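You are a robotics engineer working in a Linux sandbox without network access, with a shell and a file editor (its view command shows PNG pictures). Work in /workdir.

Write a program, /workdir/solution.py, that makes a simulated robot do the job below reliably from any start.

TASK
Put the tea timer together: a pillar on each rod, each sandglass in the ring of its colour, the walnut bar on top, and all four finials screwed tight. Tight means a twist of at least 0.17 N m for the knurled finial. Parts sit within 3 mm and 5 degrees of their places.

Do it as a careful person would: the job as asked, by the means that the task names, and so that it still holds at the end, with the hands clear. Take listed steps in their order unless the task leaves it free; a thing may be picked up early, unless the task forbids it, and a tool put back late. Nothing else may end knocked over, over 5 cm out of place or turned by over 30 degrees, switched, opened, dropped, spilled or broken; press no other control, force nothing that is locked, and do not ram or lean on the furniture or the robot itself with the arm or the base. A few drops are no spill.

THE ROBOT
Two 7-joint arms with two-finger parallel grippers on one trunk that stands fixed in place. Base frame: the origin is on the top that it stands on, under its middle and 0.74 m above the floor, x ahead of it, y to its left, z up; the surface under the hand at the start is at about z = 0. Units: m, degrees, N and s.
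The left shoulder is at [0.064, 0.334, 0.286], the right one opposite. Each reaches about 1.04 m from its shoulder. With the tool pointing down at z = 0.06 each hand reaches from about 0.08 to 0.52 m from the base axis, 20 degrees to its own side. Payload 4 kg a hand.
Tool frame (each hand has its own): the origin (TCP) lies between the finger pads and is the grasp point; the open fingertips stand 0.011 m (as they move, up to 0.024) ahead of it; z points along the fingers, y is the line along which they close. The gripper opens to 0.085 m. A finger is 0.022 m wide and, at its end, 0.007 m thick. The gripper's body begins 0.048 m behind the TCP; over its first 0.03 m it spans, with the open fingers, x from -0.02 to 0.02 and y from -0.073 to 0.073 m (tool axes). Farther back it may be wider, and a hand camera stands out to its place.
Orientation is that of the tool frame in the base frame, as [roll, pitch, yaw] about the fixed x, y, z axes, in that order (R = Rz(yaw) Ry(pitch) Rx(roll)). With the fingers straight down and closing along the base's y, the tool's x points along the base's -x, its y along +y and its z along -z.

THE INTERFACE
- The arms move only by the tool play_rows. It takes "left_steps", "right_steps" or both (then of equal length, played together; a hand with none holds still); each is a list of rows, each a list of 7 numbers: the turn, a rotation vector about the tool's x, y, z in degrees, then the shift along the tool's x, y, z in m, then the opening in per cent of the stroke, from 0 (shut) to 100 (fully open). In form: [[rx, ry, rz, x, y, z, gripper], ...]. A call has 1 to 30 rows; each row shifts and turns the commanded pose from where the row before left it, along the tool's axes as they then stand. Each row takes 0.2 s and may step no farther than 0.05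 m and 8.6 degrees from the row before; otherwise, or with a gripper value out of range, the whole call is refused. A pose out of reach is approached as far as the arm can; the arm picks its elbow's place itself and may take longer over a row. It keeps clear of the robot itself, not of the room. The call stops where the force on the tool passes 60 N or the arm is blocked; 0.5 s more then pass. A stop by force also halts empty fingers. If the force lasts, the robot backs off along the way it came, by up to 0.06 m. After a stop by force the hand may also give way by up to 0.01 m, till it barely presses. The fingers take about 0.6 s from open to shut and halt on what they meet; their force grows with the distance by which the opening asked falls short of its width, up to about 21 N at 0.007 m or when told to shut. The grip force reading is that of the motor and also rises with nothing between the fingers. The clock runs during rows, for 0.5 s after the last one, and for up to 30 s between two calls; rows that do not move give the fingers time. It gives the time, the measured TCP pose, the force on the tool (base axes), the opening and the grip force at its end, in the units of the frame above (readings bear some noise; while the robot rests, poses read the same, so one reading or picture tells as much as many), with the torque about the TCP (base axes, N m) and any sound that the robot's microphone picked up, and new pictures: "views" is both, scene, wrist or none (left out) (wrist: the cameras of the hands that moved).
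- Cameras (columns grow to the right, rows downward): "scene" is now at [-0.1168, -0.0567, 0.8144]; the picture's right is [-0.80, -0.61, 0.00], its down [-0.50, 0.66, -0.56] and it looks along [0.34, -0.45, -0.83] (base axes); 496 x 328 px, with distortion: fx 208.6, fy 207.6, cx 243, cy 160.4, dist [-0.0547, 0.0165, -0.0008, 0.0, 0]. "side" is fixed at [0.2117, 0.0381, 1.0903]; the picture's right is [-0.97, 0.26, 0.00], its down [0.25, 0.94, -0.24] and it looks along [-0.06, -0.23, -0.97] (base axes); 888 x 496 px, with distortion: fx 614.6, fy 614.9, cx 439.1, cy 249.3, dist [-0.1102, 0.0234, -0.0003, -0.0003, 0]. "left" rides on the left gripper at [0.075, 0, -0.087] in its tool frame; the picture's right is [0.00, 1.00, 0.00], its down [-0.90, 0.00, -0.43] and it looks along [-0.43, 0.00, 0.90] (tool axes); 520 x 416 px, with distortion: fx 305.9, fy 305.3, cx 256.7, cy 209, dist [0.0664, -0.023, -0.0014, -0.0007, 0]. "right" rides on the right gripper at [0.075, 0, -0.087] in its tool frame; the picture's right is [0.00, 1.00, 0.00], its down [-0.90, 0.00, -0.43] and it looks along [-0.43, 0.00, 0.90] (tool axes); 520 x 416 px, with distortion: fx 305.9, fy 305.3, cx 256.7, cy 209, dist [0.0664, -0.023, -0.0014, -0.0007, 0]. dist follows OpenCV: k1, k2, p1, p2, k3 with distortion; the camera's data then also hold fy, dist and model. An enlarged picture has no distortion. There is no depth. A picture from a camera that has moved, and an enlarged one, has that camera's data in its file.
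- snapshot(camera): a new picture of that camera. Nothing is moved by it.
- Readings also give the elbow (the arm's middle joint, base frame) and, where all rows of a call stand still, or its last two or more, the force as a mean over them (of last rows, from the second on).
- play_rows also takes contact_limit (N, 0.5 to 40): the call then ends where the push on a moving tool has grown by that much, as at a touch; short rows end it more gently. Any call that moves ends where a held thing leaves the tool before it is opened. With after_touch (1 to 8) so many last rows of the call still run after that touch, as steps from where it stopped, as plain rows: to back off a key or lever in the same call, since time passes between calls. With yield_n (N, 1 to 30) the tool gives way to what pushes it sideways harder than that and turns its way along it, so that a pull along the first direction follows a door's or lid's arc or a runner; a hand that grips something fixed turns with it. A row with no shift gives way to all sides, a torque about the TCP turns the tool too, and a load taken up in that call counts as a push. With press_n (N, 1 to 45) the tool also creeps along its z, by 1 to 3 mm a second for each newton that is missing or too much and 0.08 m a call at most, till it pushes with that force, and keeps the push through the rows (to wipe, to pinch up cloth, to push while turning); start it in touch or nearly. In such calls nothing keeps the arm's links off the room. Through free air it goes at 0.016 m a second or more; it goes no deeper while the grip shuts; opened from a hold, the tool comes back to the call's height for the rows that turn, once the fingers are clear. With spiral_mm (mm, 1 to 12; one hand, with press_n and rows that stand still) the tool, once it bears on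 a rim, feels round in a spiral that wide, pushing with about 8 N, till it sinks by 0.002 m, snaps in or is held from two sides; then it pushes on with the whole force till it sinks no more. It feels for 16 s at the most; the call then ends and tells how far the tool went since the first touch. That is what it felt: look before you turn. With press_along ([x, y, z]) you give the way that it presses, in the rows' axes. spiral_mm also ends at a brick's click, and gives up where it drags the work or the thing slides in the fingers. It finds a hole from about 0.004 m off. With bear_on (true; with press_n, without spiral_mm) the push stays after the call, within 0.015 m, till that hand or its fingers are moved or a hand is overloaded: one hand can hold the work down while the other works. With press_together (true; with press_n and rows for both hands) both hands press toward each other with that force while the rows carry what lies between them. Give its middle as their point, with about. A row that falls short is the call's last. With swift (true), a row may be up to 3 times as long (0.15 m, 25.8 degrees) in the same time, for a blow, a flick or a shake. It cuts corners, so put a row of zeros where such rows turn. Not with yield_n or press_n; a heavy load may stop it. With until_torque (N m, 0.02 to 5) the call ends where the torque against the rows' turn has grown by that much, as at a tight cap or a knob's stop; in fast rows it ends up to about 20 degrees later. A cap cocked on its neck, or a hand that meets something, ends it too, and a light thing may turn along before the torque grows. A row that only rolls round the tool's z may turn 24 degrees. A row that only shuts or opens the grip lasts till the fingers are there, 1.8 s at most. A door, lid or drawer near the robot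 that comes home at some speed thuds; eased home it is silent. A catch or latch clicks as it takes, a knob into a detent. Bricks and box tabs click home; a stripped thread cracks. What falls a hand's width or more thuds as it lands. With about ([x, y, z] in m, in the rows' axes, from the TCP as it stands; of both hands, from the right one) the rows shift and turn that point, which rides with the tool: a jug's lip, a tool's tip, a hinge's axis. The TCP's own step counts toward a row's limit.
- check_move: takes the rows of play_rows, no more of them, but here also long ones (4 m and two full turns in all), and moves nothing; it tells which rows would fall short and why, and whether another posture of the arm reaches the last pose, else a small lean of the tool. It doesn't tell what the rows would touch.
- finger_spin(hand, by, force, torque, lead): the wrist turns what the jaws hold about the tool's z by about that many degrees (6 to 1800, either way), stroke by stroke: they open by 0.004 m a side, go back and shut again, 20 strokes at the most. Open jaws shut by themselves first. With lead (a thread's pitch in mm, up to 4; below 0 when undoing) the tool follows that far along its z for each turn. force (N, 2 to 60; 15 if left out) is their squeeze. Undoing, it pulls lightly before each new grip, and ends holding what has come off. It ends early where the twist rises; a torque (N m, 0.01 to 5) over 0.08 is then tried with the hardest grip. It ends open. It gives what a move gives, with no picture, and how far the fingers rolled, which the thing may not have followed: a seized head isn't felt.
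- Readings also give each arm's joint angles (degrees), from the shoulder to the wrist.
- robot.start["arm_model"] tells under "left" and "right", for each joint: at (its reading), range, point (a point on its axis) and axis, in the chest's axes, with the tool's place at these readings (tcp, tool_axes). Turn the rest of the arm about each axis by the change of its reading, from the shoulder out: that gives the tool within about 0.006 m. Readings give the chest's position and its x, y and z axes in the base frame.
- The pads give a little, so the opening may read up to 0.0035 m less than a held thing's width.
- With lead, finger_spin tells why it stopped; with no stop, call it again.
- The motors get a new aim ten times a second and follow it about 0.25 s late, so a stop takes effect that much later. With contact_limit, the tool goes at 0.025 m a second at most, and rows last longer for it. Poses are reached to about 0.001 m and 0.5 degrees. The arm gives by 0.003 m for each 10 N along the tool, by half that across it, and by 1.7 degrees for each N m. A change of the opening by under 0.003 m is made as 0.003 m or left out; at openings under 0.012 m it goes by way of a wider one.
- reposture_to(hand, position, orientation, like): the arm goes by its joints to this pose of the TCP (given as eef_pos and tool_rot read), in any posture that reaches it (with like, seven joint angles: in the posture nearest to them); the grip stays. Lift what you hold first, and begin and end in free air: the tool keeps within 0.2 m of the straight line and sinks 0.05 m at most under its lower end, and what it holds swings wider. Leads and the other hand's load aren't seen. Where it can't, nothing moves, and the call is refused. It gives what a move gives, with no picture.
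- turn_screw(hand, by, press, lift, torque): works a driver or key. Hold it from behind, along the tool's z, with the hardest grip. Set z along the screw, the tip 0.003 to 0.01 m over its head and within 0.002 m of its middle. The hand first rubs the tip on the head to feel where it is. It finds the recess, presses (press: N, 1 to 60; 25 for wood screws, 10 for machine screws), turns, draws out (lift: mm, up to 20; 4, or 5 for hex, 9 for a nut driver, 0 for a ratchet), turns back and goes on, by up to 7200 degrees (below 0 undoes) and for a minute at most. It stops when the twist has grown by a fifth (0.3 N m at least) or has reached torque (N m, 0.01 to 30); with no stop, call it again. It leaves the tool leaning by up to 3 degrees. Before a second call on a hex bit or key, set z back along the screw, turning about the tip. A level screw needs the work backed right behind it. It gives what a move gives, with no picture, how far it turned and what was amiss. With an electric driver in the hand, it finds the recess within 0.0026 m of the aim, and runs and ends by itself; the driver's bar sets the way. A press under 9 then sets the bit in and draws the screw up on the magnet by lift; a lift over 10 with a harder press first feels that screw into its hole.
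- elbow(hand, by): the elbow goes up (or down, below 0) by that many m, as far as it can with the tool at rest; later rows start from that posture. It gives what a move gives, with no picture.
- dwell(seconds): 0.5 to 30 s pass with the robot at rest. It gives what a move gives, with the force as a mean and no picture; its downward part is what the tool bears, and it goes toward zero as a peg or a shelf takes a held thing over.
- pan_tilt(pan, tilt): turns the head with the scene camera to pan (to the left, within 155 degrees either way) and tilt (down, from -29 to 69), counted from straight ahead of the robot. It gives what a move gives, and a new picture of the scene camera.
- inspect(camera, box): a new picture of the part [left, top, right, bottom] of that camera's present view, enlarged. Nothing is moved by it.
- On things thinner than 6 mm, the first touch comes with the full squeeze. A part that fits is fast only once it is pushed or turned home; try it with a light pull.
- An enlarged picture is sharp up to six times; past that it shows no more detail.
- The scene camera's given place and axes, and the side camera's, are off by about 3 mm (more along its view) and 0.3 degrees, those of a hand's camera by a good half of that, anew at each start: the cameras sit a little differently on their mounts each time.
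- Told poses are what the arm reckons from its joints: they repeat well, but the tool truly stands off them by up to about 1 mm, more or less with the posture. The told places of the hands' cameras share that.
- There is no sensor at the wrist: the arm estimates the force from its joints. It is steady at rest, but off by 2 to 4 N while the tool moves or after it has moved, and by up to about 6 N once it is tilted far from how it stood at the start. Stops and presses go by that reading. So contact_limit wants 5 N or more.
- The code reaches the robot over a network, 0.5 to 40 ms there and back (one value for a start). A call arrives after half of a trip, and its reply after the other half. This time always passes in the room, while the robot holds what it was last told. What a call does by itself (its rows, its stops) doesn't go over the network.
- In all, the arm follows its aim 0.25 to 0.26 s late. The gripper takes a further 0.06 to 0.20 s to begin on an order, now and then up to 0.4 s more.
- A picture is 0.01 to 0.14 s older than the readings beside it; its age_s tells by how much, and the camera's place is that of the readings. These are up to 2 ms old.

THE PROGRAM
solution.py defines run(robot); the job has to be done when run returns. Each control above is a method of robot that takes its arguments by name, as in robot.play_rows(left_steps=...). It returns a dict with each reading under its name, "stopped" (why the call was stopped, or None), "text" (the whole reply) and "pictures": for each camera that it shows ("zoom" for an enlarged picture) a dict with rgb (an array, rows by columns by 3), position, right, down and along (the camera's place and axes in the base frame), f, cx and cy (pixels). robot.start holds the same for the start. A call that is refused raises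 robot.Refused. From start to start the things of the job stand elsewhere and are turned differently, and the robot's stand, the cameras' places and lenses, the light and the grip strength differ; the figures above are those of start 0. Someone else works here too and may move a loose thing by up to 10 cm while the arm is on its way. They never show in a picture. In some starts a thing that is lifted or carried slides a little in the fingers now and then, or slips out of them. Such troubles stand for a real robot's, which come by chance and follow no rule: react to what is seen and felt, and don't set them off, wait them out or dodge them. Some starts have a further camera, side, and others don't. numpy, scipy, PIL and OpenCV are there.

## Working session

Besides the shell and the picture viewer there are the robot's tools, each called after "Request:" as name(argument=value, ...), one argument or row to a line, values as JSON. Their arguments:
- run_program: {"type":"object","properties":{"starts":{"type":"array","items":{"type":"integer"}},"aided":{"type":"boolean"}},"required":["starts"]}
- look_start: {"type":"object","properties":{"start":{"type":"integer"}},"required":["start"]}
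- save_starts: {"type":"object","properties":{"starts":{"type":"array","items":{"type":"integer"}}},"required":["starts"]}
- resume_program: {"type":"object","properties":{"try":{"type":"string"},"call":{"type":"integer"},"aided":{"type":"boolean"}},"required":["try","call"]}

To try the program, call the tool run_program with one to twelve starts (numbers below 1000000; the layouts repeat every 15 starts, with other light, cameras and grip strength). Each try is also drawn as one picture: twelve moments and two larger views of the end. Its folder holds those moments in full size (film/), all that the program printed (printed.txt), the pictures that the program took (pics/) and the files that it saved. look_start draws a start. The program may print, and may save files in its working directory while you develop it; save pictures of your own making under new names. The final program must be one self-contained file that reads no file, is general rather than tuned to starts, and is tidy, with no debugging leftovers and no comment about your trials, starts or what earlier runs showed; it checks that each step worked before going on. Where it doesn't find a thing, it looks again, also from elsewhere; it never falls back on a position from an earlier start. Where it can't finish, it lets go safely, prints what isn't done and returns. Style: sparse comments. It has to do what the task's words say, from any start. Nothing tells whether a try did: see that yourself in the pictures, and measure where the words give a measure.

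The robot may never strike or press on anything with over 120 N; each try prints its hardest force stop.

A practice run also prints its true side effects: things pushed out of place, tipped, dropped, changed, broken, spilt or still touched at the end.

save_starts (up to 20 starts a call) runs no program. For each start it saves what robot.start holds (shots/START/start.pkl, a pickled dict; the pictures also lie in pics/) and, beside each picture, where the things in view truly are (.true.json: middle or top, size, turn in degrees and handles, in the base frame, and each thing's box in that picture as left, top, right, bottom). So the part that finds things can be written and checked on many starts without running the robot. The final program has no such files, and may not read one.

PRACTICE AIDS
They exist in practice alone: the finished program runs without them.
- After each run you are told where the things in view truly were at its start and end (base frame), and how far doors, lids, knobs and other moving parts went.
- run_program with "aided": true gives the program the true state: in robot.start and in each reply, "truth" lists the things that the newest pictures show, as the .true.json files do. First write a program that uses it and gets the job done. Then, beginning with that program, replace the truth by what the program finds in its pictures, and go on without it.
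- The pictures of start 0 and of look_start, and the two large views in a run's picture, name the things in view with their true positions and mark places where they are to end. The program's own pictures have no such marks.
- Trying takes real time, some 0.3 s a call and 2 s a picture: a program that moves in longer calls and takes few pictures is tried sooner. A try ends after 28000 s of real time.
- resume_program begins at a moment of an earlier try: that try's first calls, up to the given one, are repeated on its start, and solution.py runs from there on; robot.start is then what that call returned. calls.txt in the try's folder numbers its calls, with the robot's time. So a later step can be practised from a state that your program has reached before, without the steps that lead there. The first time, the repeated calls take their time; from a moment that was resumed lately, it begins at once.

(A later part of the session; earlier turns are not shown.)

```bash
cd /workdir && cat src/e_sight.py
```

```text
# ---------------------------------------------------------------- pictures

# The least and greatest hue in degrees, and the saturations at which a colour begins and is full.
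HUES = {"red": (-35, 18, 0.12, 0.3), "walnut": (16, 50, 0.12, 0.28), "wood": (46, 88, 0.09, 0.2),
        "brass": (48, 86, 0.36, 0.56), "yellow": (72, 108, 0.16, 0.4), "green": (114, 180, 0.1, 0.28)}
GREY = 128.0


def tint(colours, hue):
    """How surely balanced colours have a hue, from 0 to 1."""
    red, green, blue = np.moveaxis(np.log(np.maximum(colours, 0) + 4), -1, 0)
    saturation = np.hypot(red - green, green - blue)
    if hue in HUES:
        low, high, pale, full = HUES[hue]
        angle = np.degrees(np.arctan2(green - blue, red - green))
        return ramp(angle, low - 5, low + 5) * ramp(angle, high + 5, high - 5) * ramp(saturation, pale, full)
    return ramp(np.abs(green - np.log(GREY) + 0.33), 0.72, 0.62) * ramp(saturation, 0.2, 0.13)


def balance(rgb):
    """The gains that make the picture's commonest pale colour, the table's, a plain grey."""
    colours = cv2.blur(np.float32(rgb), (5, 5))[::4, ::4].reshape(-1, 3)
    colours = colours[(colours.min(1) > 45) & (colours.max(1) < 235)]
    chroma = -np.diff(np.log(colours), axis=1)
    bins = np.arange(-0.3, 0.5, 0.01)
    counts = np.histogram2d(*chroma.T, [bins, bins], weights=np.exp(-(chroma ** 2).sum(1) / 0.05))[0]
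    peak = np.unravel_index(ndimage.gaussian_filter(counts, 1.5).argmax(), counts.shape)
    return GREY / np.median(colours[np.abs(chroma - bins[list(peak)]).max(1) < 0.04], axis=0)


def camera_pose(picture):
    return frame(picture["position"], np.stack([picture[key] for key in ("right", "down", "along")], 1))


def sample(image, pixels):
    pixels = np.float32(pixels)
    flat = pixels.reshape(-1, 2)
    flat = np.resize(flat, (len(flat) // 1000 + 1, 1000, 2))
    values = cv2.remap(image, flat, None, cv2.INTER_LINEAR, borderMode=cv2.BORDER_REPLICATE)
    return values.reshape((-1,) + image.shape[2:])[:pixels[..., 0].size].reshape(pixels.shape[:-1] + image.shape[2:])


def crossed(solid, eye, points, margin):
    """Whether the lines of sight to the points pass through a solid."""
    into, half = solid
    start, half = apply(into, eye), half + margin
    way = apply(into, points) - start
    flat = slice(-1 if len(half) == 2 else -3, None)
    with np.errstate(all="ignore"):
        a, b = [(side * half[flat] - start[flat]) / way[:, flat] for side in (-1, 1)]
        near, far = np.minimum(a, b).max(1), np.maximum(a, b).min(1)
        if len(half) == 2:
            square, toward = (way[:, :2] ** 2).sum(1), -way[:, :2] @ start[:2]
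            root = np.sqrt(toward ** 2 - square * (start[:2] @ start[:2] - half[0] ** 2))
            near, far = np.maximum(near, (toward - root) / square), np.minimum(far, (toward + root) / square)
    return (near < far) & (far > 0) & (near < 1 - 0.003 / np.linalg.norm(way, axis=1))


def hand_solids(tool, gap):
    """What the gripper hides from its own camera."""
    tip = fingertips(gap)
    parts = [((0.023, 0.008, 0.04), 0.004, tip - 0.04), ((0.026, 0.012, 0.04), 0.012, tip - 0.058),
             ((0.036, 0.030, 0.04), 0.014, tip - 0.082)]
    solids = [box(tool @ frame((0, side * (gap / 2 + out), 0)), size, foot)
              for size, out, foot in parts for side in (-1, 1)]
    return solids + [box(tool, (0.04, 0.146, 0.03), -0.078)]


class View:
    """A picture with its camera, and the parts of the robot that stand in its way."""

    def __init__(self, picture, balls, solids, gain=1.0, correction=np.eye(4)):
        self.rgb = np.float32(picture["rgb"] * gain)
        self.told = camera_pose(picture)
        self.pose = self.told @ correction
        self.focal = np.array([picture["f"], picture.get("fy", picture["f"])])
        self.centre = np.array([picture["cx"], picture["cy"]])
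        self.size = np.array(self.rgb.shape[1::-1])
        self.lens = picture.get("dist", np.zeros(5))
        self.balls, self.solids, self.tints = balls, solids, {}

    @property
    def eye(self):
        return self.pose[:3, 3]

    def project(self, points):
        local = (points - self.eye) @ self.pose[:3, :3]
        x, y = np.moveaxis(local[..., :2] / np.maximum(local[..., 2:], 1e-3), -1, 0)
        k1, k2, p1, p2, k3 = self.lens
        square = np.minimum(x * x + y * y, 3.0)
        scale = 1 + square * (k1 + square * (k2 + square * k3)) + 2 * (p1 * y + p2 * x)
        return np.stack([x * scale + p2 * square, y * scale + p1 * square], -1) * self.focal + self.centre

    def frames(self, points, border=3):
        pixels = self.project(points)
        ahead = (points - self.eye) @ self.pose[:3, 2] > 0.02
        return ahead & (pixels > border).all(-1) & (pixels < self.size - 1 - border).all(-1)

    def sees(self, points, solids=(), own=()):
        seen = self.frames(points)
        points = points[seen]
        reach = np.linalg.norm(points - self.eye, axis=1, keepdims=True)
        balls = self.balls[:, :3] - self.eye
        along = np.float32((points - self.eye) / reach) @ np.float32(balls.T)
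        passing = (along ** 2 > (balls ** 2).sum(1) - self.balls[:, 3] ** 2) & (along > 0) & (along < reach)
        hidden = passing.any(1)
        for group, margin in ((self.solids, 0.0005), (solids, 0.001), (own, -0.0005)):
            for solid in group:
                hidden |= crossed(solid, self.eye, points, margin)
        seen[seen] = ~hidden
        return seen

    def tinted(self, hue):
        if hue not in self.tints:
            self.tints[hue] = np.float32(tint(cv2.GaussianBlur(self.rgb, (0, 0), 0.7), hue))
        return self.tints[hue]


# ---------------------------------------------------------------- fitting edges

def edge_rows(hue, points, tangent, face, other, outward=None):
    """Points on an edge with its direction, the two faces that meet there, and the way out of its colour."""
    columns = np.broadcast_arrays(points, tangent, face, other, face + other if outward is None else outward)
    return hue, np.stack(columns, -2).reshape(-1, 5, 3)


def circle_edges(hue, at, radius, face=UP, side=1):
    out, along = spokes(int(12 + 1500 * radius))
    return [edge_rows(hue, at + radius * out, along, face, face, side * out)]


def lathe_edges(hue, profile, x=0.0):
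    """The rims and flanks of a turned shape, given by its radii and heights from the foot up."""
    profile = np.array([(0, profile[0][1]), *profile, (0, profile[-1][1])])
    faces, rows = unit(np.diff(profile, axis=0)[:, ::-1] * [1, -1]), []
    for (radius, z), *pair in zip(profile[1:-1], faces, faces[1:]):
        out, along = spokes(int(12 + 2000 * radius))
        rows.append(edge_rows(hue, (x, 0, z) + radius * out, along, *(a * out + b * UP for a, b in pair)))
    out = spokes(60)[0][:, None]
    for low, high, (a, b) in zip(profile, profile[1:], faces):
        if high[1] - low[1] > 0.004:
            radii, heights = np.linspace(low, high, 4 + int((high[1] - low[1]) / 0.005))[1:-1].T[..., None]
            facets = [a * out @ turn(2, side * np.pi / 60) + b * UP for side in (-1, 1)]
            rows.append(edge_rows(hue, (x, 0, 0) + radii * out + heights * UP, a * UP - b * out, *facets))
    return rows


def box_edges(hue, size):
    half, axes, rows = np.array(size) / 2, np.eye(3), []
    for i, j, k in ((0, 1, 2), (1, 2, 0), (2, 0, 1)):
        steps = np.linspace(-half[i], half[i], 3 + int(size[i] / 0.005))[1:-1, None] * axes[i] + half[2] * UP
        rows += [edge_rows(hue, steps + (a + b) * half, axes[i], a, b)
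                 for a in (axes[j], -axes[j]) for b in (axes[k], -axes[k])]
    return rows


@cache
def edges_of(kind, colour):
    height, radius = HEIGHT.get(kind), WIDTH.get(kind, 0) / 2
    if kind == "pillar":
        rows = lathe_edges("brass", [(radius, 0), (radius, height)])
        rows += circle_edges("hole", height * UP, BORE) + circle_edges("hole", 0 * UP, BORE, -UP)
    elif kind == "glass":
        cap = [(radius - BEVEL, 0), (radius, BEVEL), (radius, CAP)]
        rows = lathe_edges(colour, cap) + lathe_edges(colour, [(out, height - z) for out, z in cap[::-1]])
    elif kind == "finial":
        rows = lathe_edges("brass", [(radius, 0), (radius, DRUM)]) + circle_edges("any", height * UP, 0.003)
    elif kind == "bar":
        rows = box_edges("walnut", BAR)
        rows += [row for x in RODS for row in circle_edges("hole", (x, 0, height), BAR_HOLE)]
    elif kind == "holder":
        rows = box_edges("wood", HOLDER)
        rows += [row for x in SOCKETS for row in circle_edges("any", (x, 0, HOLDER[2]), 0.0095)]
    else:
        rows = box_edges("any", SLAB)
        rows += [row for x in RODS for row in lathe_edges("any", [(0.003, SLAB[2]), (0.003, 0.132)], x)]
        for hue, x in RINGS.items():
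            rows += circle_edges(hue, (x, 0, SLAB[2]), RING_RADIUS)
            rows += circle_edges(hue, (x, 0, SLAB[2]), RING_BORE, side=-1)
        if colour == "walnut":
            rows += [(hue, part + np.outer([1, 0, 0, 0, 0], BAR_SEAT * UP)) for hue, part in box_edges(colour, BAR)]
    return np.concatenate([[hue] * len(part) for hue, part in rows]), np.concatenate([part for _, part in rows])


class Match:
    """The edges of a thing that a view should show, and the likely edges of the picture near them."""

    def __init__(self, view, thing, solids, reach):
        hues, rows = edges_of(thing.kind, thing.colour)
        toward = apply(inverse(thing.pose), view.eye) - rows[:, 0]
        facing = (rows[:, 2:4] * toward[:, None]).sum(-1) > 0
        marking = (rows[:, 2] == rows[:, 3]).all(-1)
        crease = facing.all(1) & ~marking
        shown = facing.any(1) & (~crease | (np.abs(rows[:, 2] * rows[:, 3]).sum(-1) < 0.5))
        points = apply(thing.pose, rows[:, 0])
        shown[shown] = ~np.any([crossed(own, view.eye, points[shown], -0.0005) for own in solids_of(thing)], 0)
        self.view, self.whole = view, max((shown & ~crease).sum(), 1)
        shown[shown] = view.sees(points[shown], solids)
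        hues, rows, points, self.crease = hues[shown], rows[shown], points[shown], crease[shown]
        self.hues, self.points, self.pixels = hues, rows[:, 0], view.project(points)
        along, out = [view.project(points + 1e-4 * rows[:, k] @ thing.pose[:3, :3].T) - self.pixels for k in (1, 4)]
        self.normals = unit(along[:, ::-1] * [1, -1])
        self.normals *= np.where((self.normals * out).sum(1, keepdims=True) < 0, -1, 1)
        self.scale = view.focal[0] / max(np.linalg.norm(thing.middle - view.eye), 0.08)
        self.reach = max(reach * self.scale, 2.5)
        self.offsets, self.merits = self.edges()

    def edges(self):
        steps = np.arange(-np.ceil(self.reach) - 4, np.ceil(self.reach) + 4.1, 0.5)
        line = self.pixels[:, None] + steps[:, None] * self.normals[:, None]
        beside = self.normals[:, None, ::-1] * [1, -1]
        colours = np.mean([sample(self.view.rgb, line + k * beside) for k in (-1, 0, 1)], 0)
        slope = ndimage.gaussian_filter1d(colours, 1.4, axis=1, order=1) * 2
        strength = np.linalg.norm(slope, axis=-1) / np.sqrt(ndimage.uniform_filter1d(colours.mean(-1), 9, axis=1) + 10)
        inner, outer = np.roll(colours, 4, axis=1), np.roll(colours, -4, axis=1)
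        fits = np.ones(strength.shape)
        for hue in set(self.hues) - {"any"}:
            k = self.hues == hue
            if hue == "hole":
                fits[k] = slope[k].sum(-1) > 0
            else:
                fits[k] = 0.25 + 0.75 * tint(inner[k], hue) * (1 - 0.6 * tint(outer[k], hue) * ~self.crease[k, None])
        before, after = np.roll(strength, 1, axis=1), np.roll(strength, -1, axis=1)
        peak = (strength > before) & (strength >= after) & (np.abs(steps) <= self.reach)
        merits = peak * fits * ramp(strength, 0.15, 0.9)
        offsets = steps + 0.25 * (before - after) / np.minimum(before + after - 2 * strength, -1e-6)
        best = np.argsort(-merits, axis=1)[:, :5]
        return np.take_along_axis(offsets, best, 1), np.take_along_axis(merits, best, 1)

    def moved(self, pose):
        """How far the thing's edges go along their normals if it takes another pose."""
        return ((self.view.project(apply(pose, self.points)) - self.pixels) * self.normals).sum(1)

    def pull(self, moved, blur):
        """The offset that each edge is drawn to, and how firmly."""
        weights = self.merits * np.exp(-0.5 * ((self.offsets - moved[:, None]) / blur) ** 2)
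        total = weights.sum(1)
        return (weights * self.offsets).sum(1) / (total + 1e-9), total / (total + 0.3)

    def support(self):
        """The merit of the picture's edge at each outline point."""
        blur = max(0.9, 0.0005 * self.scale)
        return (self.merits * np.exp(-0.5 * (self.offsets / blur) ** 2)).max(1, initial=0)[~self.crease]


def adjust(views, placed, solids, spread, reach):
    """The step, of about the given spread, for which placed(view, step) lies on each view's edges."""
    step, spread = np.zeros(len(spread)), np.array(spread) + 1e-7
    for share in (1.0, 0.4, 0.1):
        matches = [Match(view, placed(view, step), solids, share * reach) for view in views]
        slopes = [np.stack([match.moved(placed(match.view, step + 1e-4 * axis).pose) / 1e-4
                            for axis in np.eye(len(step))], 1) for match in matches]
        change = np.zeros(len(step))
        for sharpness in (0.7, 0.55, 0.4, 0.3, 0.22, 0.22):
            system, drive = np.diag(spread ** -2.0), -step / spread ** 2
            for match, slope in zip(matches, slopes):
                blur = max(sharpness * match.reach, 0.7)
                offsets, weights = match.pull(slope @ change, blur)
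                weights = weights / (blur + 0.3) ** 2
                system, drive = system + slope.T * weights @ slope, drive + slope.T @ (weights * offsets)
            change = np.linalg.solve(system, drive)
        step = step + change
    return step


def rated(view, thing, solids):
    """The thing with the share of its outline that is in sight, and how well the picture bears that out."""
    support = (match := Match(view, thing, solids, 0)).support()
    return replace(thing, seen=len(support) / match.whole, score=support.sum() / (len(support) + 5))


def fit(view, thing, solids, spread, reach, pivot=None):
    """The thing laid on the picture's edges; it may shift and turn by about spread in the pivot's axes."""
    pivot = frame(thing.middle) if pivot is None else pivot

    def placed(_, step):
        return replace(thing, pose=pivot @ nudge(step) @ inverse(pivot) @ thing.pose)

    return rated(view, placed(view, adjust([view], placed, solids, spread, reach)), solids)


# ---------------------------------------------------------------- finding things

def grid(low, high, step):
    x, y = np.meshgrid(np.arange(low[0], high[0], step), np.arange(low[1], high[1], step), indexing="ij")
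    return np.stack([x, y, 0 * x], -1)


def hue_of(thing):
    return {"bar": "walnut", "holder": "wood"}.get(thing.kind, thing.colour or "brass")


def stencils(thing, step):
    """For level cuts through a thing at the origin: the height, and what lies in and around it."""
    if thing.kind == "ring":
        out = np.linalg.norm(grid([-10 * step] * 2, [10.5 * step] * 2, step), axis=-1)
        off = np.abs(out - (RING_RADIUS + RING_BORE) / 2)
        yield SLAB[2], off < 0.0025, (off > 0.006) & (off < 0.011)
        return
    for solid in solids_of(thing)[:2 if thing.kind == "glass" else 1]:
        pose, half = inverse(solid[0]), solid[1]
        reach = step * np.ceil((np.linalg.norm(pose[:2, 3]) + np.linalg.norm(half) + 0.014) / step)
        distance = solid_distance(solid, grid([-reach] * 2, [reach + step / 2] * 2, step) + pose[2, 3] * UP)
        rise = half[-1] - 0.004 if thing.upright else 0.0
        for height in pose[2, 3] + np.arange(rise, min(0.03 - rise, rise - 0.001), -0.022):
            yield round(height, 3), distance < -0.001, (distance > 0.007) & (distance < 0.014)


def spot(view, thing, near, within, solids, most):
    """The places, and headings, at which the view's colours best fit a thing that rests like this one."""
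    is_long = thing.kind in ("holder", "bar")
    step = 0.005 if is_long else 0.003
    headings = np.radians(np.arange(0, 180, 7.5 if is_long else 180 if thing.upright else 15))
    colour = view.tinted(hue_of(thing))
    floor = grid(near - within, near + within, step)
    framed = np.argwhere(view.frames(floor + thing.middle))
    if not len(framed):
        return []
    floor = floor[tuple(slice(max(low - 8, 0), high + 9) for low, high in zip(framed.min(0), framed.max(0)))]
    cuts, scores = {}, []
    for angle in headings:
        total = weight = 0.0
        for height, *masks in stencils(replace(thing, pose=frame(rot=turn(2, angle)) @ thing.pose), step):
            if height not in cuts:
                seen = np.float32(view.sees(floor + height * UP, solids))
                cuts[height] = np.dstack([seen * sample(colour, view.project(floor + height * UP)), seen])
            inside, around = [cv2.filter2D(cuts[height], -1, mask / mask.sum(), borderType=cv2.BORDER_CONSTANT)
                              for mask in masks]
            share = np.minimum(inside[..., 1], 2 * around[..., 1])
            contrast = inside[..., 0] / (inside[..., 1] + 0.02) - around[..., 0] / (around[..., 1] + 0.02)
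            total, weight = total + share * contrast, weight + 0.8 * share + 0.2
        scores.append(total / weight)
    best, score = np.argmax(scores, 0), np.max(scores, 0)
    peaks = np.argwhere((score > 0.16) & (score == ndimage.maximum_filter(score, 9)))
    peaks = sorted(map(tuple, peaks), key=lambda peak: -score[peak])[:most]
    return [replace(thing, pose=frame(floor[peak], turn(2, headings[best[peak]])) @ thing.pose, score=score[peak])
            for peak in peaks]


def spot_base(view, near, within, solids):
    """Poses of the base that pairs of coloured rings point to."""
    rings = [ring for hue in RINGS for ring in spot(view, Thing("ring", frame(), hue), near, within, solids, 4)]
    seeds = []
    for a, b in combinations(rings, 2):
        span, way = RINGS[b.colour] - RINGS[a.colour], b.at - a.at
        if span and abs(np.linalg.norm(way) - span) < 0.008:
            pose = frame(a.at, turn(2, np.arctan2(way[1], way[0]))) @ frame((-RINGS[a.colour], 0, 0))
            seeds.append(Thing("base", pose, score=(a.score + b.score) / 2))
    return seeds


def colour_field(views, hue, near, solids):
    """A function that tells for points around near how well the views agree on the hue being there."""
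    step, low = 0.004, near * [1, 1, 0] - [0.16, 0.16, 0.004]
    cells = low + step * np.moveaxis(np.indices((81, 81, 42)), 0, -1)
    tints = np.array([sample(view.tinted(hue), view.project(cells)) * view.frames(cells) for view in views])
    live = ndimage.binary_dilation((tints > 0.3).sum(0) > 1)
    live[live] = np.min([cells[live][:, 2]] + [solid_distance(solid, cells[live]) for solid in solids], 0) > 0.001
    seen, values = np.array([view.sees(cells[live], solids) for view in views]), np.zeros(live.shape)
    values[live] = (seen.sum(0) > 1) * np.exp((seen * np.log(tints[:, live] + 0.1)).sum(0) / np.maximum(seen.sum(0), 1))
    strong = cells[ndimage.gaussian_filter(values, 1) > 0.3]
    return strong, lambda points: ndimage.map_coordinates(values, np.moveaxis((points - low) / step, -1, 0), order=1)


def marrow(kind):
    """Points in the coloured body of a thing and points just outside it, from its middle."""
    half, radius, around = HEIGHT[kind] / 2, WIDTH[kind] / 2, spokes(6)[0]
    if kind == "bar":
        plate = grid((-0.1, -0.015), (0.11, 0.02), 0.015).reshape(-1, 3)
        return plate, np.concatenate([plate[1::3] + [0, y, 0] for y in (-0.03, 0.03)] + [np.outer([-0.12, 0.12], [1, 0, 0])])
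    heights = {"pillar": np.linspace(0.003, 0.083, 9), "finial": [0.003, 0.009, 0.02],
               "glass": [0.003, 0.011, 0.022, 0.084, 0.092]}[kind]
    axis = np.outer(np.array(heights) - half, UP)
    core = [axis] + [axis[:2 if kind == "finial" else None] + 0.6 * radius * out for out in around]
    shell = [axis + (radius + 0.007) * out for out in around] + [np.outer([-half - 0.007, half + 0.007] * 4, UP)]
    return np.concatenate(core), np.concatenate(shell)


def unearth(views, thing, near, solids):
    """The thing in whatever pose the views show it near a point, with its score over all of them; or None."""
    strong, field = colour_field(views, hue_of(thing), near, solids)
    if not len(strong):
        return None
    random, (core, shell), count = np.random.default_rng(len(strong)), marrow(thing.kind), 600

    def merit(poses):
        return field(apply(poses, core)).mean(-1) - 0.5 * field(apply(poses, shell)).mean(-1)

    poses = frame(random.choice(strong, count), turn(2, random.uniform(0, 2 * np.pi, count))
                  @ turn(1, random.choice([0, np.pi / 2], count) * (thing.kind != "bar")))
    merits = merit(poses)
    for spread in np.geomspace(0.4 * np.abs(core).max(), 0.001, 60):
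        spin = Rotation.from_rotvec(random.normal(size=(count, 3)) * spread / np.abs(core).max()).as_matrix()
        tries = poses @ frame(random.normal(size=(count, 3)) * spread * 0.6, spin)
        better = (gains := merit(tries)) > merits
        poses[better], merits[better] = tries[better], gains[better]
    seeds = []
    for pose in poses[np.argsort(-merits)][:(merits > 0.4 * merits.max()).sum()]:
        axis = int(thing.kind != "bar") * 2
        if len(seeds) < 12 and all(np.linalg.norm(pose[:3, 3] - seed[:3, 3]) > 0.008
                                   or np.linalg.norm(pose[:3, axis] - seed[:3, axis]) > 0.45 for seed in seeds):
            seeds.append(pose)
    return max((fit_all(views, thing, seed, solids) for seed in seeds), key=lambda thing: thing.score, default=None)


def fit_all(views, thing, middle, solids):
    """The thing laid on the edges of several views, from a rough pose of its middle."""
    def placed(_, step):
        return replace(thing, pose=middle @ nudge(step) @ frame(-HEIGHT[thing.kind] / 2 * UP))

    spin = 0.004 / np.abs(marrow(thing.kind)[0]).max()
    for reach in (0.007, 0.003):
        middle = middle @ nudge(adjust(views, placed, solids, [0.004] * 3 + [spin] * 3, reach))
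    shown = [rated(view, placed(view, np.zeros(6)), solids) for view in views]
    seen = np.array([one.seen for one in shown])
    return replace(shown[0], seen=np.sort(seen)[-2], score=seen @ [one.score for one in shown] / (seen.sum() + 0.1))
```

```bash
cd /workdir && cat src/f_eyes.py
```

```text
# ---------------------------------------------------------------- keeping track of things

WANTED = {("base", ""): 1, ("holder", ""): 1, ("bar", ""): 1, **{("glass", hue): 1 for hue in RINGS},
          ("pillar", ""): 4, ("finial", ""): 4}
PASS_MARK = {"base": 0.6, "holder": 0.52, "bar": 0.58, "glass": 0.4, "finial": 0.45, "pillar": 0.3}
KEEP_MARK = {"bar": 0.35, "glass": 0.24, "finial": 0.28}
CLOSE = 0.5
CELL = 0.01
CELLS = grid((-0.5, -0.9), (1.0, 0.9), CELL)


def standing(kind):
    """The usual ways in which a thing rests at the origin."""
    return {"bar": [frame(BAR_REST * UP), frame()], "base": []}.get(kind, [frame()])


def lying(kind):
    return frame((-HEIGHT[kind] / 2, 0, WIDTH[kind] / 2), turn(1, np.pi / 2))


def settled(thing, solids):
    """The thing with the small errors taken out that its resting on something rules out."""
    axis, half = thing.pose[:3, 2], HEIGHT[thing.kind] / 2
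    if axis[2] < 0 and (thing.kind in ("pillar", "bar") or thing.kind == "glass" and axis[2] < -0.5):
        axis = -axis
    axis = UP if axis[2] > 0.997 else unit(axis * [1, 1, 0]) if abs(axis[2]) < 0.0018 / half else axis
    across = unit(np.cross(axis, thing.pose[:3, 0]))
    pose = frame(thing.middle - half * axis, np.stack([np.cross(across, axis), across, axis], 1))
    balls = moved_balls(pose, load_balls(thing.kind))
    feet = balls[:, :3] - (balls[:, 3:] - 0.0015 * (thing.kind == "bar")) * UP
    gap = np.min([feet[:, 2]] + [solid_distance(solid, feet) for solid in solids])
    return replace(thing, pose=shifted(pose, -gap * (abs(gap) < 0.004) * UP))


def refit(view, thing, solids, reach):
    """A resting thing fitted anew, free to move as it could on what it rests on."""
    is_long = thing.kind in ("base", "holder", "bar") or not thing.upright
    tilt = 0.02 * (thing.kind == "pillar" and thing.support is not None)
    return fit(view, thing, solids, (reach, reach, 0, tilt, tilt, 10 * reach * is_long), reach)


def convincing(thing, share):
    mark = PASS_MARK[thing.kind] + 0.1 * (not thing.upright) - 0.17 * (thing.colour == "walnut")
    return thing.seen > share and thing.score > mark


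def disc(radius):
    return np.linalg.norm(grid([-radius] * 2, [radius + CELL / 2] * 2, CELL), axis=-1) < radius + 0.003


class Ground:
    """What a run of views shows of the table: where it is bare, and what else stands on it."""

    def __init__(self):
        self.votes = np.zeros(CELLS.shape[:2])
        self.reset()

    def reset(self):
        self.views = []
        self.seen, self.bare, self.studied = np.zeros((3,) + CELLS.shape[:2], bool)

    @staticmethod
    def read(view, solids):
        seen = view.sees(CELLS, solids)
        return seen, seen & (sample(view.tinted("table"), view.project(CELLS)) > 0.5)

    def vote(self, view, solids):
        seen, bare = self.read(view, solids)
        self.votes += 2 * bare - seen

    def add(self, view, solids):
        seen, bare = self.read(view, solids)
        self.views.append(view)
        self.seen |= seen
        self.bare |= bare
        self.studied |= ndimage.binary_erosion(seen & (np.linalg.norm(CELLS - view.eye, axis=-1) < CLOSE), disc(0.02))

    def outline(self):
        """The corners of the hull around the large bare stretches, as cell numbers."""
        labels = ndimage.label(ndimage.binary_opening(self.votes > 0, disc(0.02)))[0]
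        sizes = np.bincount(labels.ravel(), labels.ravel() > 0)
        cells = np.argwhere(sizes[labels] > max(0.08 * sizes.max(), 1))
        return cv2.convexHull(np.int32(cells if len(cells) else [(0, 0)]))[:, 0]

    def table(self):
        return cv2.fillConvexPoly(np.zeros(self.votes.shape, np.uint8), self.outline()[:, ::-1].copy(), 1) > 0

    def holds(self, thing):
        """Whether the thing is within the table's outline."""
        cell = (thing.middle - CELLS[0, 0])[:2] / CELL
        return cv2.pointPolygonTest(self.outline(), cell.tolist(), True) > -2

    def edges(self):
        """The table's long edges with other things seen beyond them: the way out, and how far it is."""
        outline, edges = self.outline(), []
        corners = cv2.approxPolyDP(outline, 2, True)[:, 0]
        for a, b in zip(corners, np.roll(corners, -1, axis=0)):
            out = unit((b - a)[::-1] * [1, -1])
            beyond = ndimage.map_coordinates(self.votes, (np.linspace(a, b, 20) + 4 * out).T, order=0)
            if np.linalg.norm(b - a) * CELL > 0.25 and (beyond < 0).mean() > 0.4:
                edges.append((*out, (outline @ out).max() * CELL + CELLS[0, 0, :2] @ out))
        return np.reshape(edges, (-1, 3))

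    @staticmethod
    def room(space):
        """Each cell's distance from the known things and the robot's feet."""
        feet = [cylinder(frame(arm.shoulder * [1, 1, 0]), 0.05, 0.1) for arm in space.arms] + TRUNK_SOLIDS
        return np.min([solid_distance(solid, CELLS + 0.015 * UP) for solid in space.solids() + feet], 0)

    def clutter(self, space):
        """Points in whatever stands on the table besides the known things."""
        taken = self.seen & ~self.bare & ndimage.binary_erosion(self.table(), disc(0.02)) & (self.room(space) > 0.025)
        feet = CELLS[ndimage.binary_opening(taken, np.ones((2, 2)))]
        points = feet[:, None] + np.arange(0.01, 0.24, 0.015)[:, None] * UP
        clear = np.any([view.sees(points) & (sample(view.tinted("table"), view.project(points)) > 0.5)
                        for view in self.views], 0)
        return points[np.cumsum(clear, 1) == 0]

    def clearings(self, space, thing, near, count):
        """Poses for the thing on bare spots, the nearest first; one that is not upright may also be laid down."""
        radius = 0.12 if thing.kind == "bar" else 0.04 if thing.upright else 0.06
        free = ndimage.binary_erosion(self.bare & self.table(), disc(radius)) & (self.room(space) > radius + 0.015)
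        spots = CELLS[::4, ::4][free[::4, ::4]]
        spots = spots[np.argsort(np.linalg.norm(spots - near, axis=1))[:2 * count:2]]
        poses = [shifted(rest.pose, BAR_REST * UP) for rest in space.things if (rest.kind, thing.kind) == ("rest", "bar")]
        for i, spot in enumerate(spots):
            poses.append(frame(spot, turn(2, heading(thing.pose))))
            if not thing.upright and thing.kind != "bar":
                poses.append(frame(spot, turn(2, 2.4 * i)) @ lying(thing.kind))
        return poses

    def riddle(self, space, near):
        """The spot most likely to hold a missing thing; it then counts as studied."""
        open_cells = ndimage.binary_dilation(self.table(), disc(0.06), mask=~self.seen)
        open_cells &= ~self.studied & (self.room(space) > 0.005)
        promise = ndimage.gaussian_filter(open_cells * np.where(self.bare, 0.05, 1.0 + self.seen), 2.2) * open_cells
        promise = np.minimum(promise, 0.8) * np.exp(-np.linalg.norm(CELLS - near, axis=-1) / 0.2)
        spot = CELLS[np.unravel_index(promise.argmax(), promise.shape)]
        self.studied |= np.linalg.norm(CELLS - spot, axis=-1) < 0.04
        return spot


class Eyes:
    """Takes pictures, and keeps the list of things true to them."""

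    def __init__(self, drive):
        self.drive, self.space = drive, drive.space
        pictures = drive.reading["pictures"]
        self.gains = {camera: [balance(picture["rgb"])] for camera, picture in pictures.items()}
        self.corrections = {camera: np.eye(4) for camera in pictures}
        self.mounts = {arm: inverse(drive.tool(arm)) @ camera_pose(pictures[arm.name]) for arm in self.space.arms}
        self.ground, self.mirages, self.leads, self.unsure = Ground(), [], [], set()

    def view(self, camera, picture):
        drive, balls, solids = self.drive, [MAST[:-1] if camera == "scene" else MAST], list(TRUNK_SOLIDS)
        for arm in self.space.arms:
            if arm.name == camera:
                balls += [arm.column, drive.balls(arm)[:10]]
                solids += hand_solids(drive.tool(arm), drive.gap(arm))
            else:
                balls += [arm.column, drive.balls(arm)]
        return View(picture, np.concatenate(balls), solids, np.median(self.gains[camera], 0), self.corrections[camera])

    def snapshot(self, camera):
        picture = self.drive.call("snapshot", camera=camera)["pictures"][camera]
        self.gains[camera].append(balance(picture["rgb"]))
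        return self.view(camera, picture)

    def panorama(self, zoom=2.8):
        """The head camera's view, pieced together from enlarged parts."""
        whole = self.drive.call("snapshot", camera="scene")["pictures"]["scene"]
        size = np.array(whole["rgb"].shape[1::-1])
        focal, centre = zoom * whole["f"], zoom * np.array([whole["cx"], whole["cy"]])
        rgb = np.zeros((*np.int32(zoom * size[::-1]), 3), np.uint8)
        for share in np.ndindex(3, 3):
            corner = np.array(share) / 2 * (size - size / zoom)
            part = self.drive.call("inspect", camera="scene", box=np.int32([*corner, *corner + size / zoom]).tolist())
            part = part["pictures"]["zoom"]
            scale = focal / part["f"]
            onto = np.c_[scale * np.eye(2), centre - scale * np.array([part["cx"], part["cy"]])]
            cv2.warpAffine(part["rgb"], onto, rgb.shape[1::-1], rgb, borderMode=cv2.BORDER_TRANSPARENT)
        return self.view("scene", {**part, "rgb": rgb, "f": focal, "cx": centre[0], "cy": centre[1]})

    def look_at(self, point, eyes=()):
        """A view of the point by a free hand's camera, from a place away from the given ones."""
        drive = self.drive
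        options = [(stop.cost + np.linalg.norm(drive.miss(arm, stop.poses[0])), arm, stop.poses)
                   for arm in self.space.arms if arm not in drive.held
                   for stop in self.space.lookouts(arm, point, self.mounts[arm])
                   if all(np.linalg.norm((stop.poses[0] @ self.mounts[arm])[:3, 3] - eye) > 0.15 for eye in eyes)]
        for _, arm, poses in sorted(options, key=lambda option: option[0])[:4]:
            with suppress(Blocked):
                drive.travel(arm, poses)
                return self.snapshot(arm.name)
        return None

    def known(self, kind, colour=""):
        return [thing for thing in self.space.things if thing.kind == kind and colour in ("", thing.colour)]

    def missing(self):
        return [key for key, count in WANTED.items() if len(self.known(*key)) < count]

    def move(self, thing, pose):
        for rider in self.space.things:
            if rider.support is thing:
                rider.pose = pose @ inverse(thing.pose) @ rider.pose
        thing.pose = pose

    def finds(self, view, kind, colour, near, within, besides=None):
        """Standing things of a kind that the view shows besides the known ones; lying ones are noted as leads."""
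        others = [thing for thing in self.space.things if besides is None or besides not in (thing, thing.support)]
        solids = [solid for thing in others for solid in solids_of(thing)]
        rivals = [thing for thing in others if thing.kind not in ("holder", "rest")]
        rivals += [thing for thing in self.mirages if thing.kind == kind]
        for seeds in self.seeds(view, kind, colour, near, within, solids):
            fits = [refit(view, seed, solids, 0.008 if kind in ("base", "holder", "bar") else 0.005) for seed in seeds]
            for thing in sorted(fits, key=lambda thing: -thing.score):
                is_new = all(np.hypot(*(thing.middle - other.middle)[:2]) > 0.018 for other in rivals)
                if is_new and convincing(thing, 0.5) and (thing.support or self.stands_free(view, thing, solids)):
                    rivals.append(thing)
                    if thing.upright:
                        yield thing
                    else:
                        self.leads.append((thing.score, thing.middle))

    def seeds(self, view, kind, colour, near, within, solids):
        """Lists of rough poses worth fitting."""
        if kind == "base":
            yield spot_base(view, near, within, solids)
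        for holder in self.known("holder") if kind == "pillar" else []:
            pillars = [Thing(kind, holder.pose @ frame((x, 0, SOCKET_FLOOR)), support=holder) for x in SOCKETS]
            yield [pillar for pillar in pillars if np.abs(pillar.at - near).max() < within]
        yield [seed for pose in standing(kind) for seed in spot(view, Thing(kind, pose, colour), near, within, solids, 6)]
        if kind in ("pillar", "glass", "finial"):
            yield [seed for angle in (0, np.pi)[:1 + (kind == "finial")] for seed in spot(
                view, Thing(kind, frame(rot=turn(2, angle)) @ lying(kind), colour), near, within, solids, 6)]

    def stands_free(self, view, thing, solids):
        """Whether the thing is on the table and clear of the solids, with mostly bare table around it."""
        if thing.kind in WIDTH and Space.thing_gap(moved_balls(thing.pose, load_balls(thing.kind)), solids) < -0.004:
            return False
        reach = np.linalg.norm(solids_of(thing)[0][1][:2]) + 0.02 + 0.04 * (not thing.upright)
        points = thing.middle * [1, 1, 0] + reach * spokes(36)[0]
        points = points[view.sees(points, solids + solids_of(thing))]
        is_bare = sample(view.tinted("table"), view.project(points)) > 0.5
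        return self.ground.holds(thing) and is_bare.sum() > 0.55 * len(points)

    def track(self, view, thing):
        """Brings a thing's place up to date; tells whether the view shows it."""
        is_close = np.linalg.norm(thing.middle - view.eye) < CLOSE
        near, far = [refit(view, thing, self.space.solids([thing]), reach) for reach in (0.003, 0.009)]
        found = far if far.score > near.score + 0.03 else near
        if not convincing(found, 0.06 if thing.kind == "base" else 0.25):
            is_faint = near.seen > 0.25 and near.score > KEEP_MARK.get(thing.kind, 1)
            found = next(self.finds(view, thing.kind, thing.colour, thing.at, 0.13, thing), near if is_faint else None)
        if found and (is_close or np.linalg.norm(found.middle - thing.middle) > 0.02):
            self.move(thing, found.pose)
            thing.support = found.support
        return found is not None

    def shows(self, view, thing):
        """Whether the view shows the thing where it is thought to be."""
        found = fit(view, thing, self.space.solids([thing]), (0.001, 0.001, 0.002, 0.02, 0.02, 0), 0.003)
        return convincing(found, 0.25) and not strayed(found.pose, thing.pose, 0.003)

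    def review(self, view):
        """Tracks the loose things that the view shows from close by, or that are not yet sure."""
        held = [thing for thing, _ in self.drive.held.values()]
        for thing in list(self.space.things):
            is_loose = thing.kind != "rest" and thing not in held and getattr(thing.support, "kind", "") != "base"
            if is_loose and (thing in self.unsure or np.linalg.norm(thing.middle - view.eye) < CLOSE):
                if rated(view, thing, self.space.solids([thing])).seen > 0.6 and self.track(view, thing):
                    self.unsure.discard(thing)

    def take_in(self, view):
        """Tracks the known things, adds missing ones and maps the ground."""
        self.review(view)
        self.ground.vote(view, self.space.solids())
        for (kind, colour), count in WANTED.items():
            lacking = count - len(self.known(kind, colour))
            for thing in islice(self.finds(view, kind, colour, CELLS.mean((0, 1)), 0.8), lacking):
                self.space.things.append(thing)
                if kind == "bar" and thing.at[2] > BAR_REST / 2 and not self.known("rest"):
                    self.space.things.append(Thing("rest", shifted(thing.pose, -thing.at[2] * UP)))
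        self.ground.add(view, self.space.solids())
        self.update_space()

    def update_space(self):
        self.space.fence(self.space.things, self.ground.edges())
        self.space.clutter = KDTree(self.ground.clutter(self.space))

    def search(self):
        """Looks with every camera, then from elsewhere for as long as something is missing."""
        self.ground.reset()
        self.unsure, mishap, visited = set(self.space.things), self.drive.mishap, []
        if "side" in self.gains:
            self.take_in(self.snapshot("side"))
        self.take_in(self.panorama())
        for arm in self.space.arms:
            self.take_in(self.snapshot(arm.name))
        for pan in (-60, 0, 60):
            if not self.known("base"):
                self.drive.call("pan_tilt", pan=pan, tilt=60)
                self.take_in(self.panorama())
        near = np.mean([thing.at for thing in self.space.things] or [CELLS.mean((0, 1))], 0)
        if mishap is not None:
            near = mishap
            self.leads += [(0.45, near)] + [(0.3 - np.linalg.norm(thing.at - near), thing.at)
                                           for thing in self.space.things if thing.kind in ("base", "holder", "rest")]
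        for attempt in range(14):
            if not self.missing():
                break
            leads = [lead for lead in self.leads if all(np.linalg.norm(lead[1] - spot) > 0.06 for spot in visited)]
            spot = max(leads, key=lambda lead: lead[0])[1] if leads else self.ground.riddle(self.space, near)
            visited += [spot] * bool(leads)
            self.rummage(spot, 4 if leads or attempt > 7 else 1)
        self.leads, self.drive.mishap = [], mishap if self.missing() else None

    def rummage(self, spot, looks):
        """Looks at a spot from several sides for missing things, however they lie."""
        views = []
        while self.missing() and len(views) < looks:
            view = self.look_at(spot, [view.eye for view in views])
            if not view:
                return
            views.append(view)
            self.take_in(view)
            for kind, colour in self.missing() if len(views) > 2 else []:
                solids = self.space.solids()
                thing = kind in WIDTH and unearth(views, Thing(kind, frame(), colour), spot, solids)
                if thing and convincing(thing, 0.3) and self.ground.holds(thing):
                    self.space.things.append(settled(thing, solids))
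                    self.update_space()

    def calibrate(self, arm, base):
        """Finds how a hand's camera truly sits, from views of the base with the wrist rolled three ways."""
        points = np.concatenate([grid((-0.06, -0.06), (0.07, 0.07), 0.03).reshape(-1, 3) + z * UP for z in (0.21, 0.25)])
        poses = self.space.rolls(arm, base.at + points, np.radians(np.linspace(-100, 100, 9)))
        costs = self.space.pose_cost(arm, poses, STROKE, self.space.solids()) + 12 * np.linalg.norm(points - 0.2 * UP, axis=1)
        if not np.isfinite(costs.min()):
            return
        poses, views = poses[costs.argmin()], []
        self.drive.travel(arm, poses)
        for leg in (poses[:1], poses[1:5], poses[5:]):
            self.drive.follow(arm, leg)
            views.append(self.snapshot(arm.name))
            self.take_in(views[-1])

        def placed(view, step):
            return replace(base, pose=view.pose @ inverse(nudge(step[6:])) @ inverse(view.pose) @ base.pose @ nudge(step))

        spread = [0.005, 0.005, 0, 0, 0, 0.02] + [0.002] * 3 + [0.004] * 3
        step = adjust(views, placed, self.space.solids([base]), spread, 0.007)
        self.corrections[arm.name] = self.corrections[arm.name] @ nudge(step[6:])
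        self.move(base, base.pose @ nudge(step))

    def gauge(self, arm, view):
        """Measures how the held thing has tilted or slid in the fingers; tells whether the view shows it there."""
        thing, tool = self.drive.held[arm][0], self.drive.tool(arm)
        solids, swing = self.space.solids([thing]), 0.005 * (thing.kind == "bar")
        pads = frame(apply(tool, 0.01 * UP), turn(2, np.arctan2(tool[1, 1], tool[0, 1]) - np.pi / 2))
        found = fit(view, thing, solids, (0, 0.0003, 0, 0.004, 0.01, swing), 0.003, pads)
        seeds = [replace(thing, pose=pads @ frame(-drop * UP, turn(1, tilt)) @ inverse(pads) @ thing.pose)
                 for tilt in (0, -0.12, 0.12) for drop in (0, 0.007)]
        for sideways in (0, 0.003):
            slid = max((fit(view, seed, solids, (sideways, 0.0003, 0.005, 0.004, 0.1, swing), 0.006, pads) for seed in seeds),
                       key=lambda slid: slid.score)
            if slid.score > found.score + 0.05 + 20 * sideways and strayed(slid.pose, found.pose, 0.0014):
                found = slid
        if convincing(found, 0.2):
            self.drive.held[arm], thing.pose = (thing, inverse(tool) @ found.pose), found.pose
        return convincing(found, 0.2)
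```

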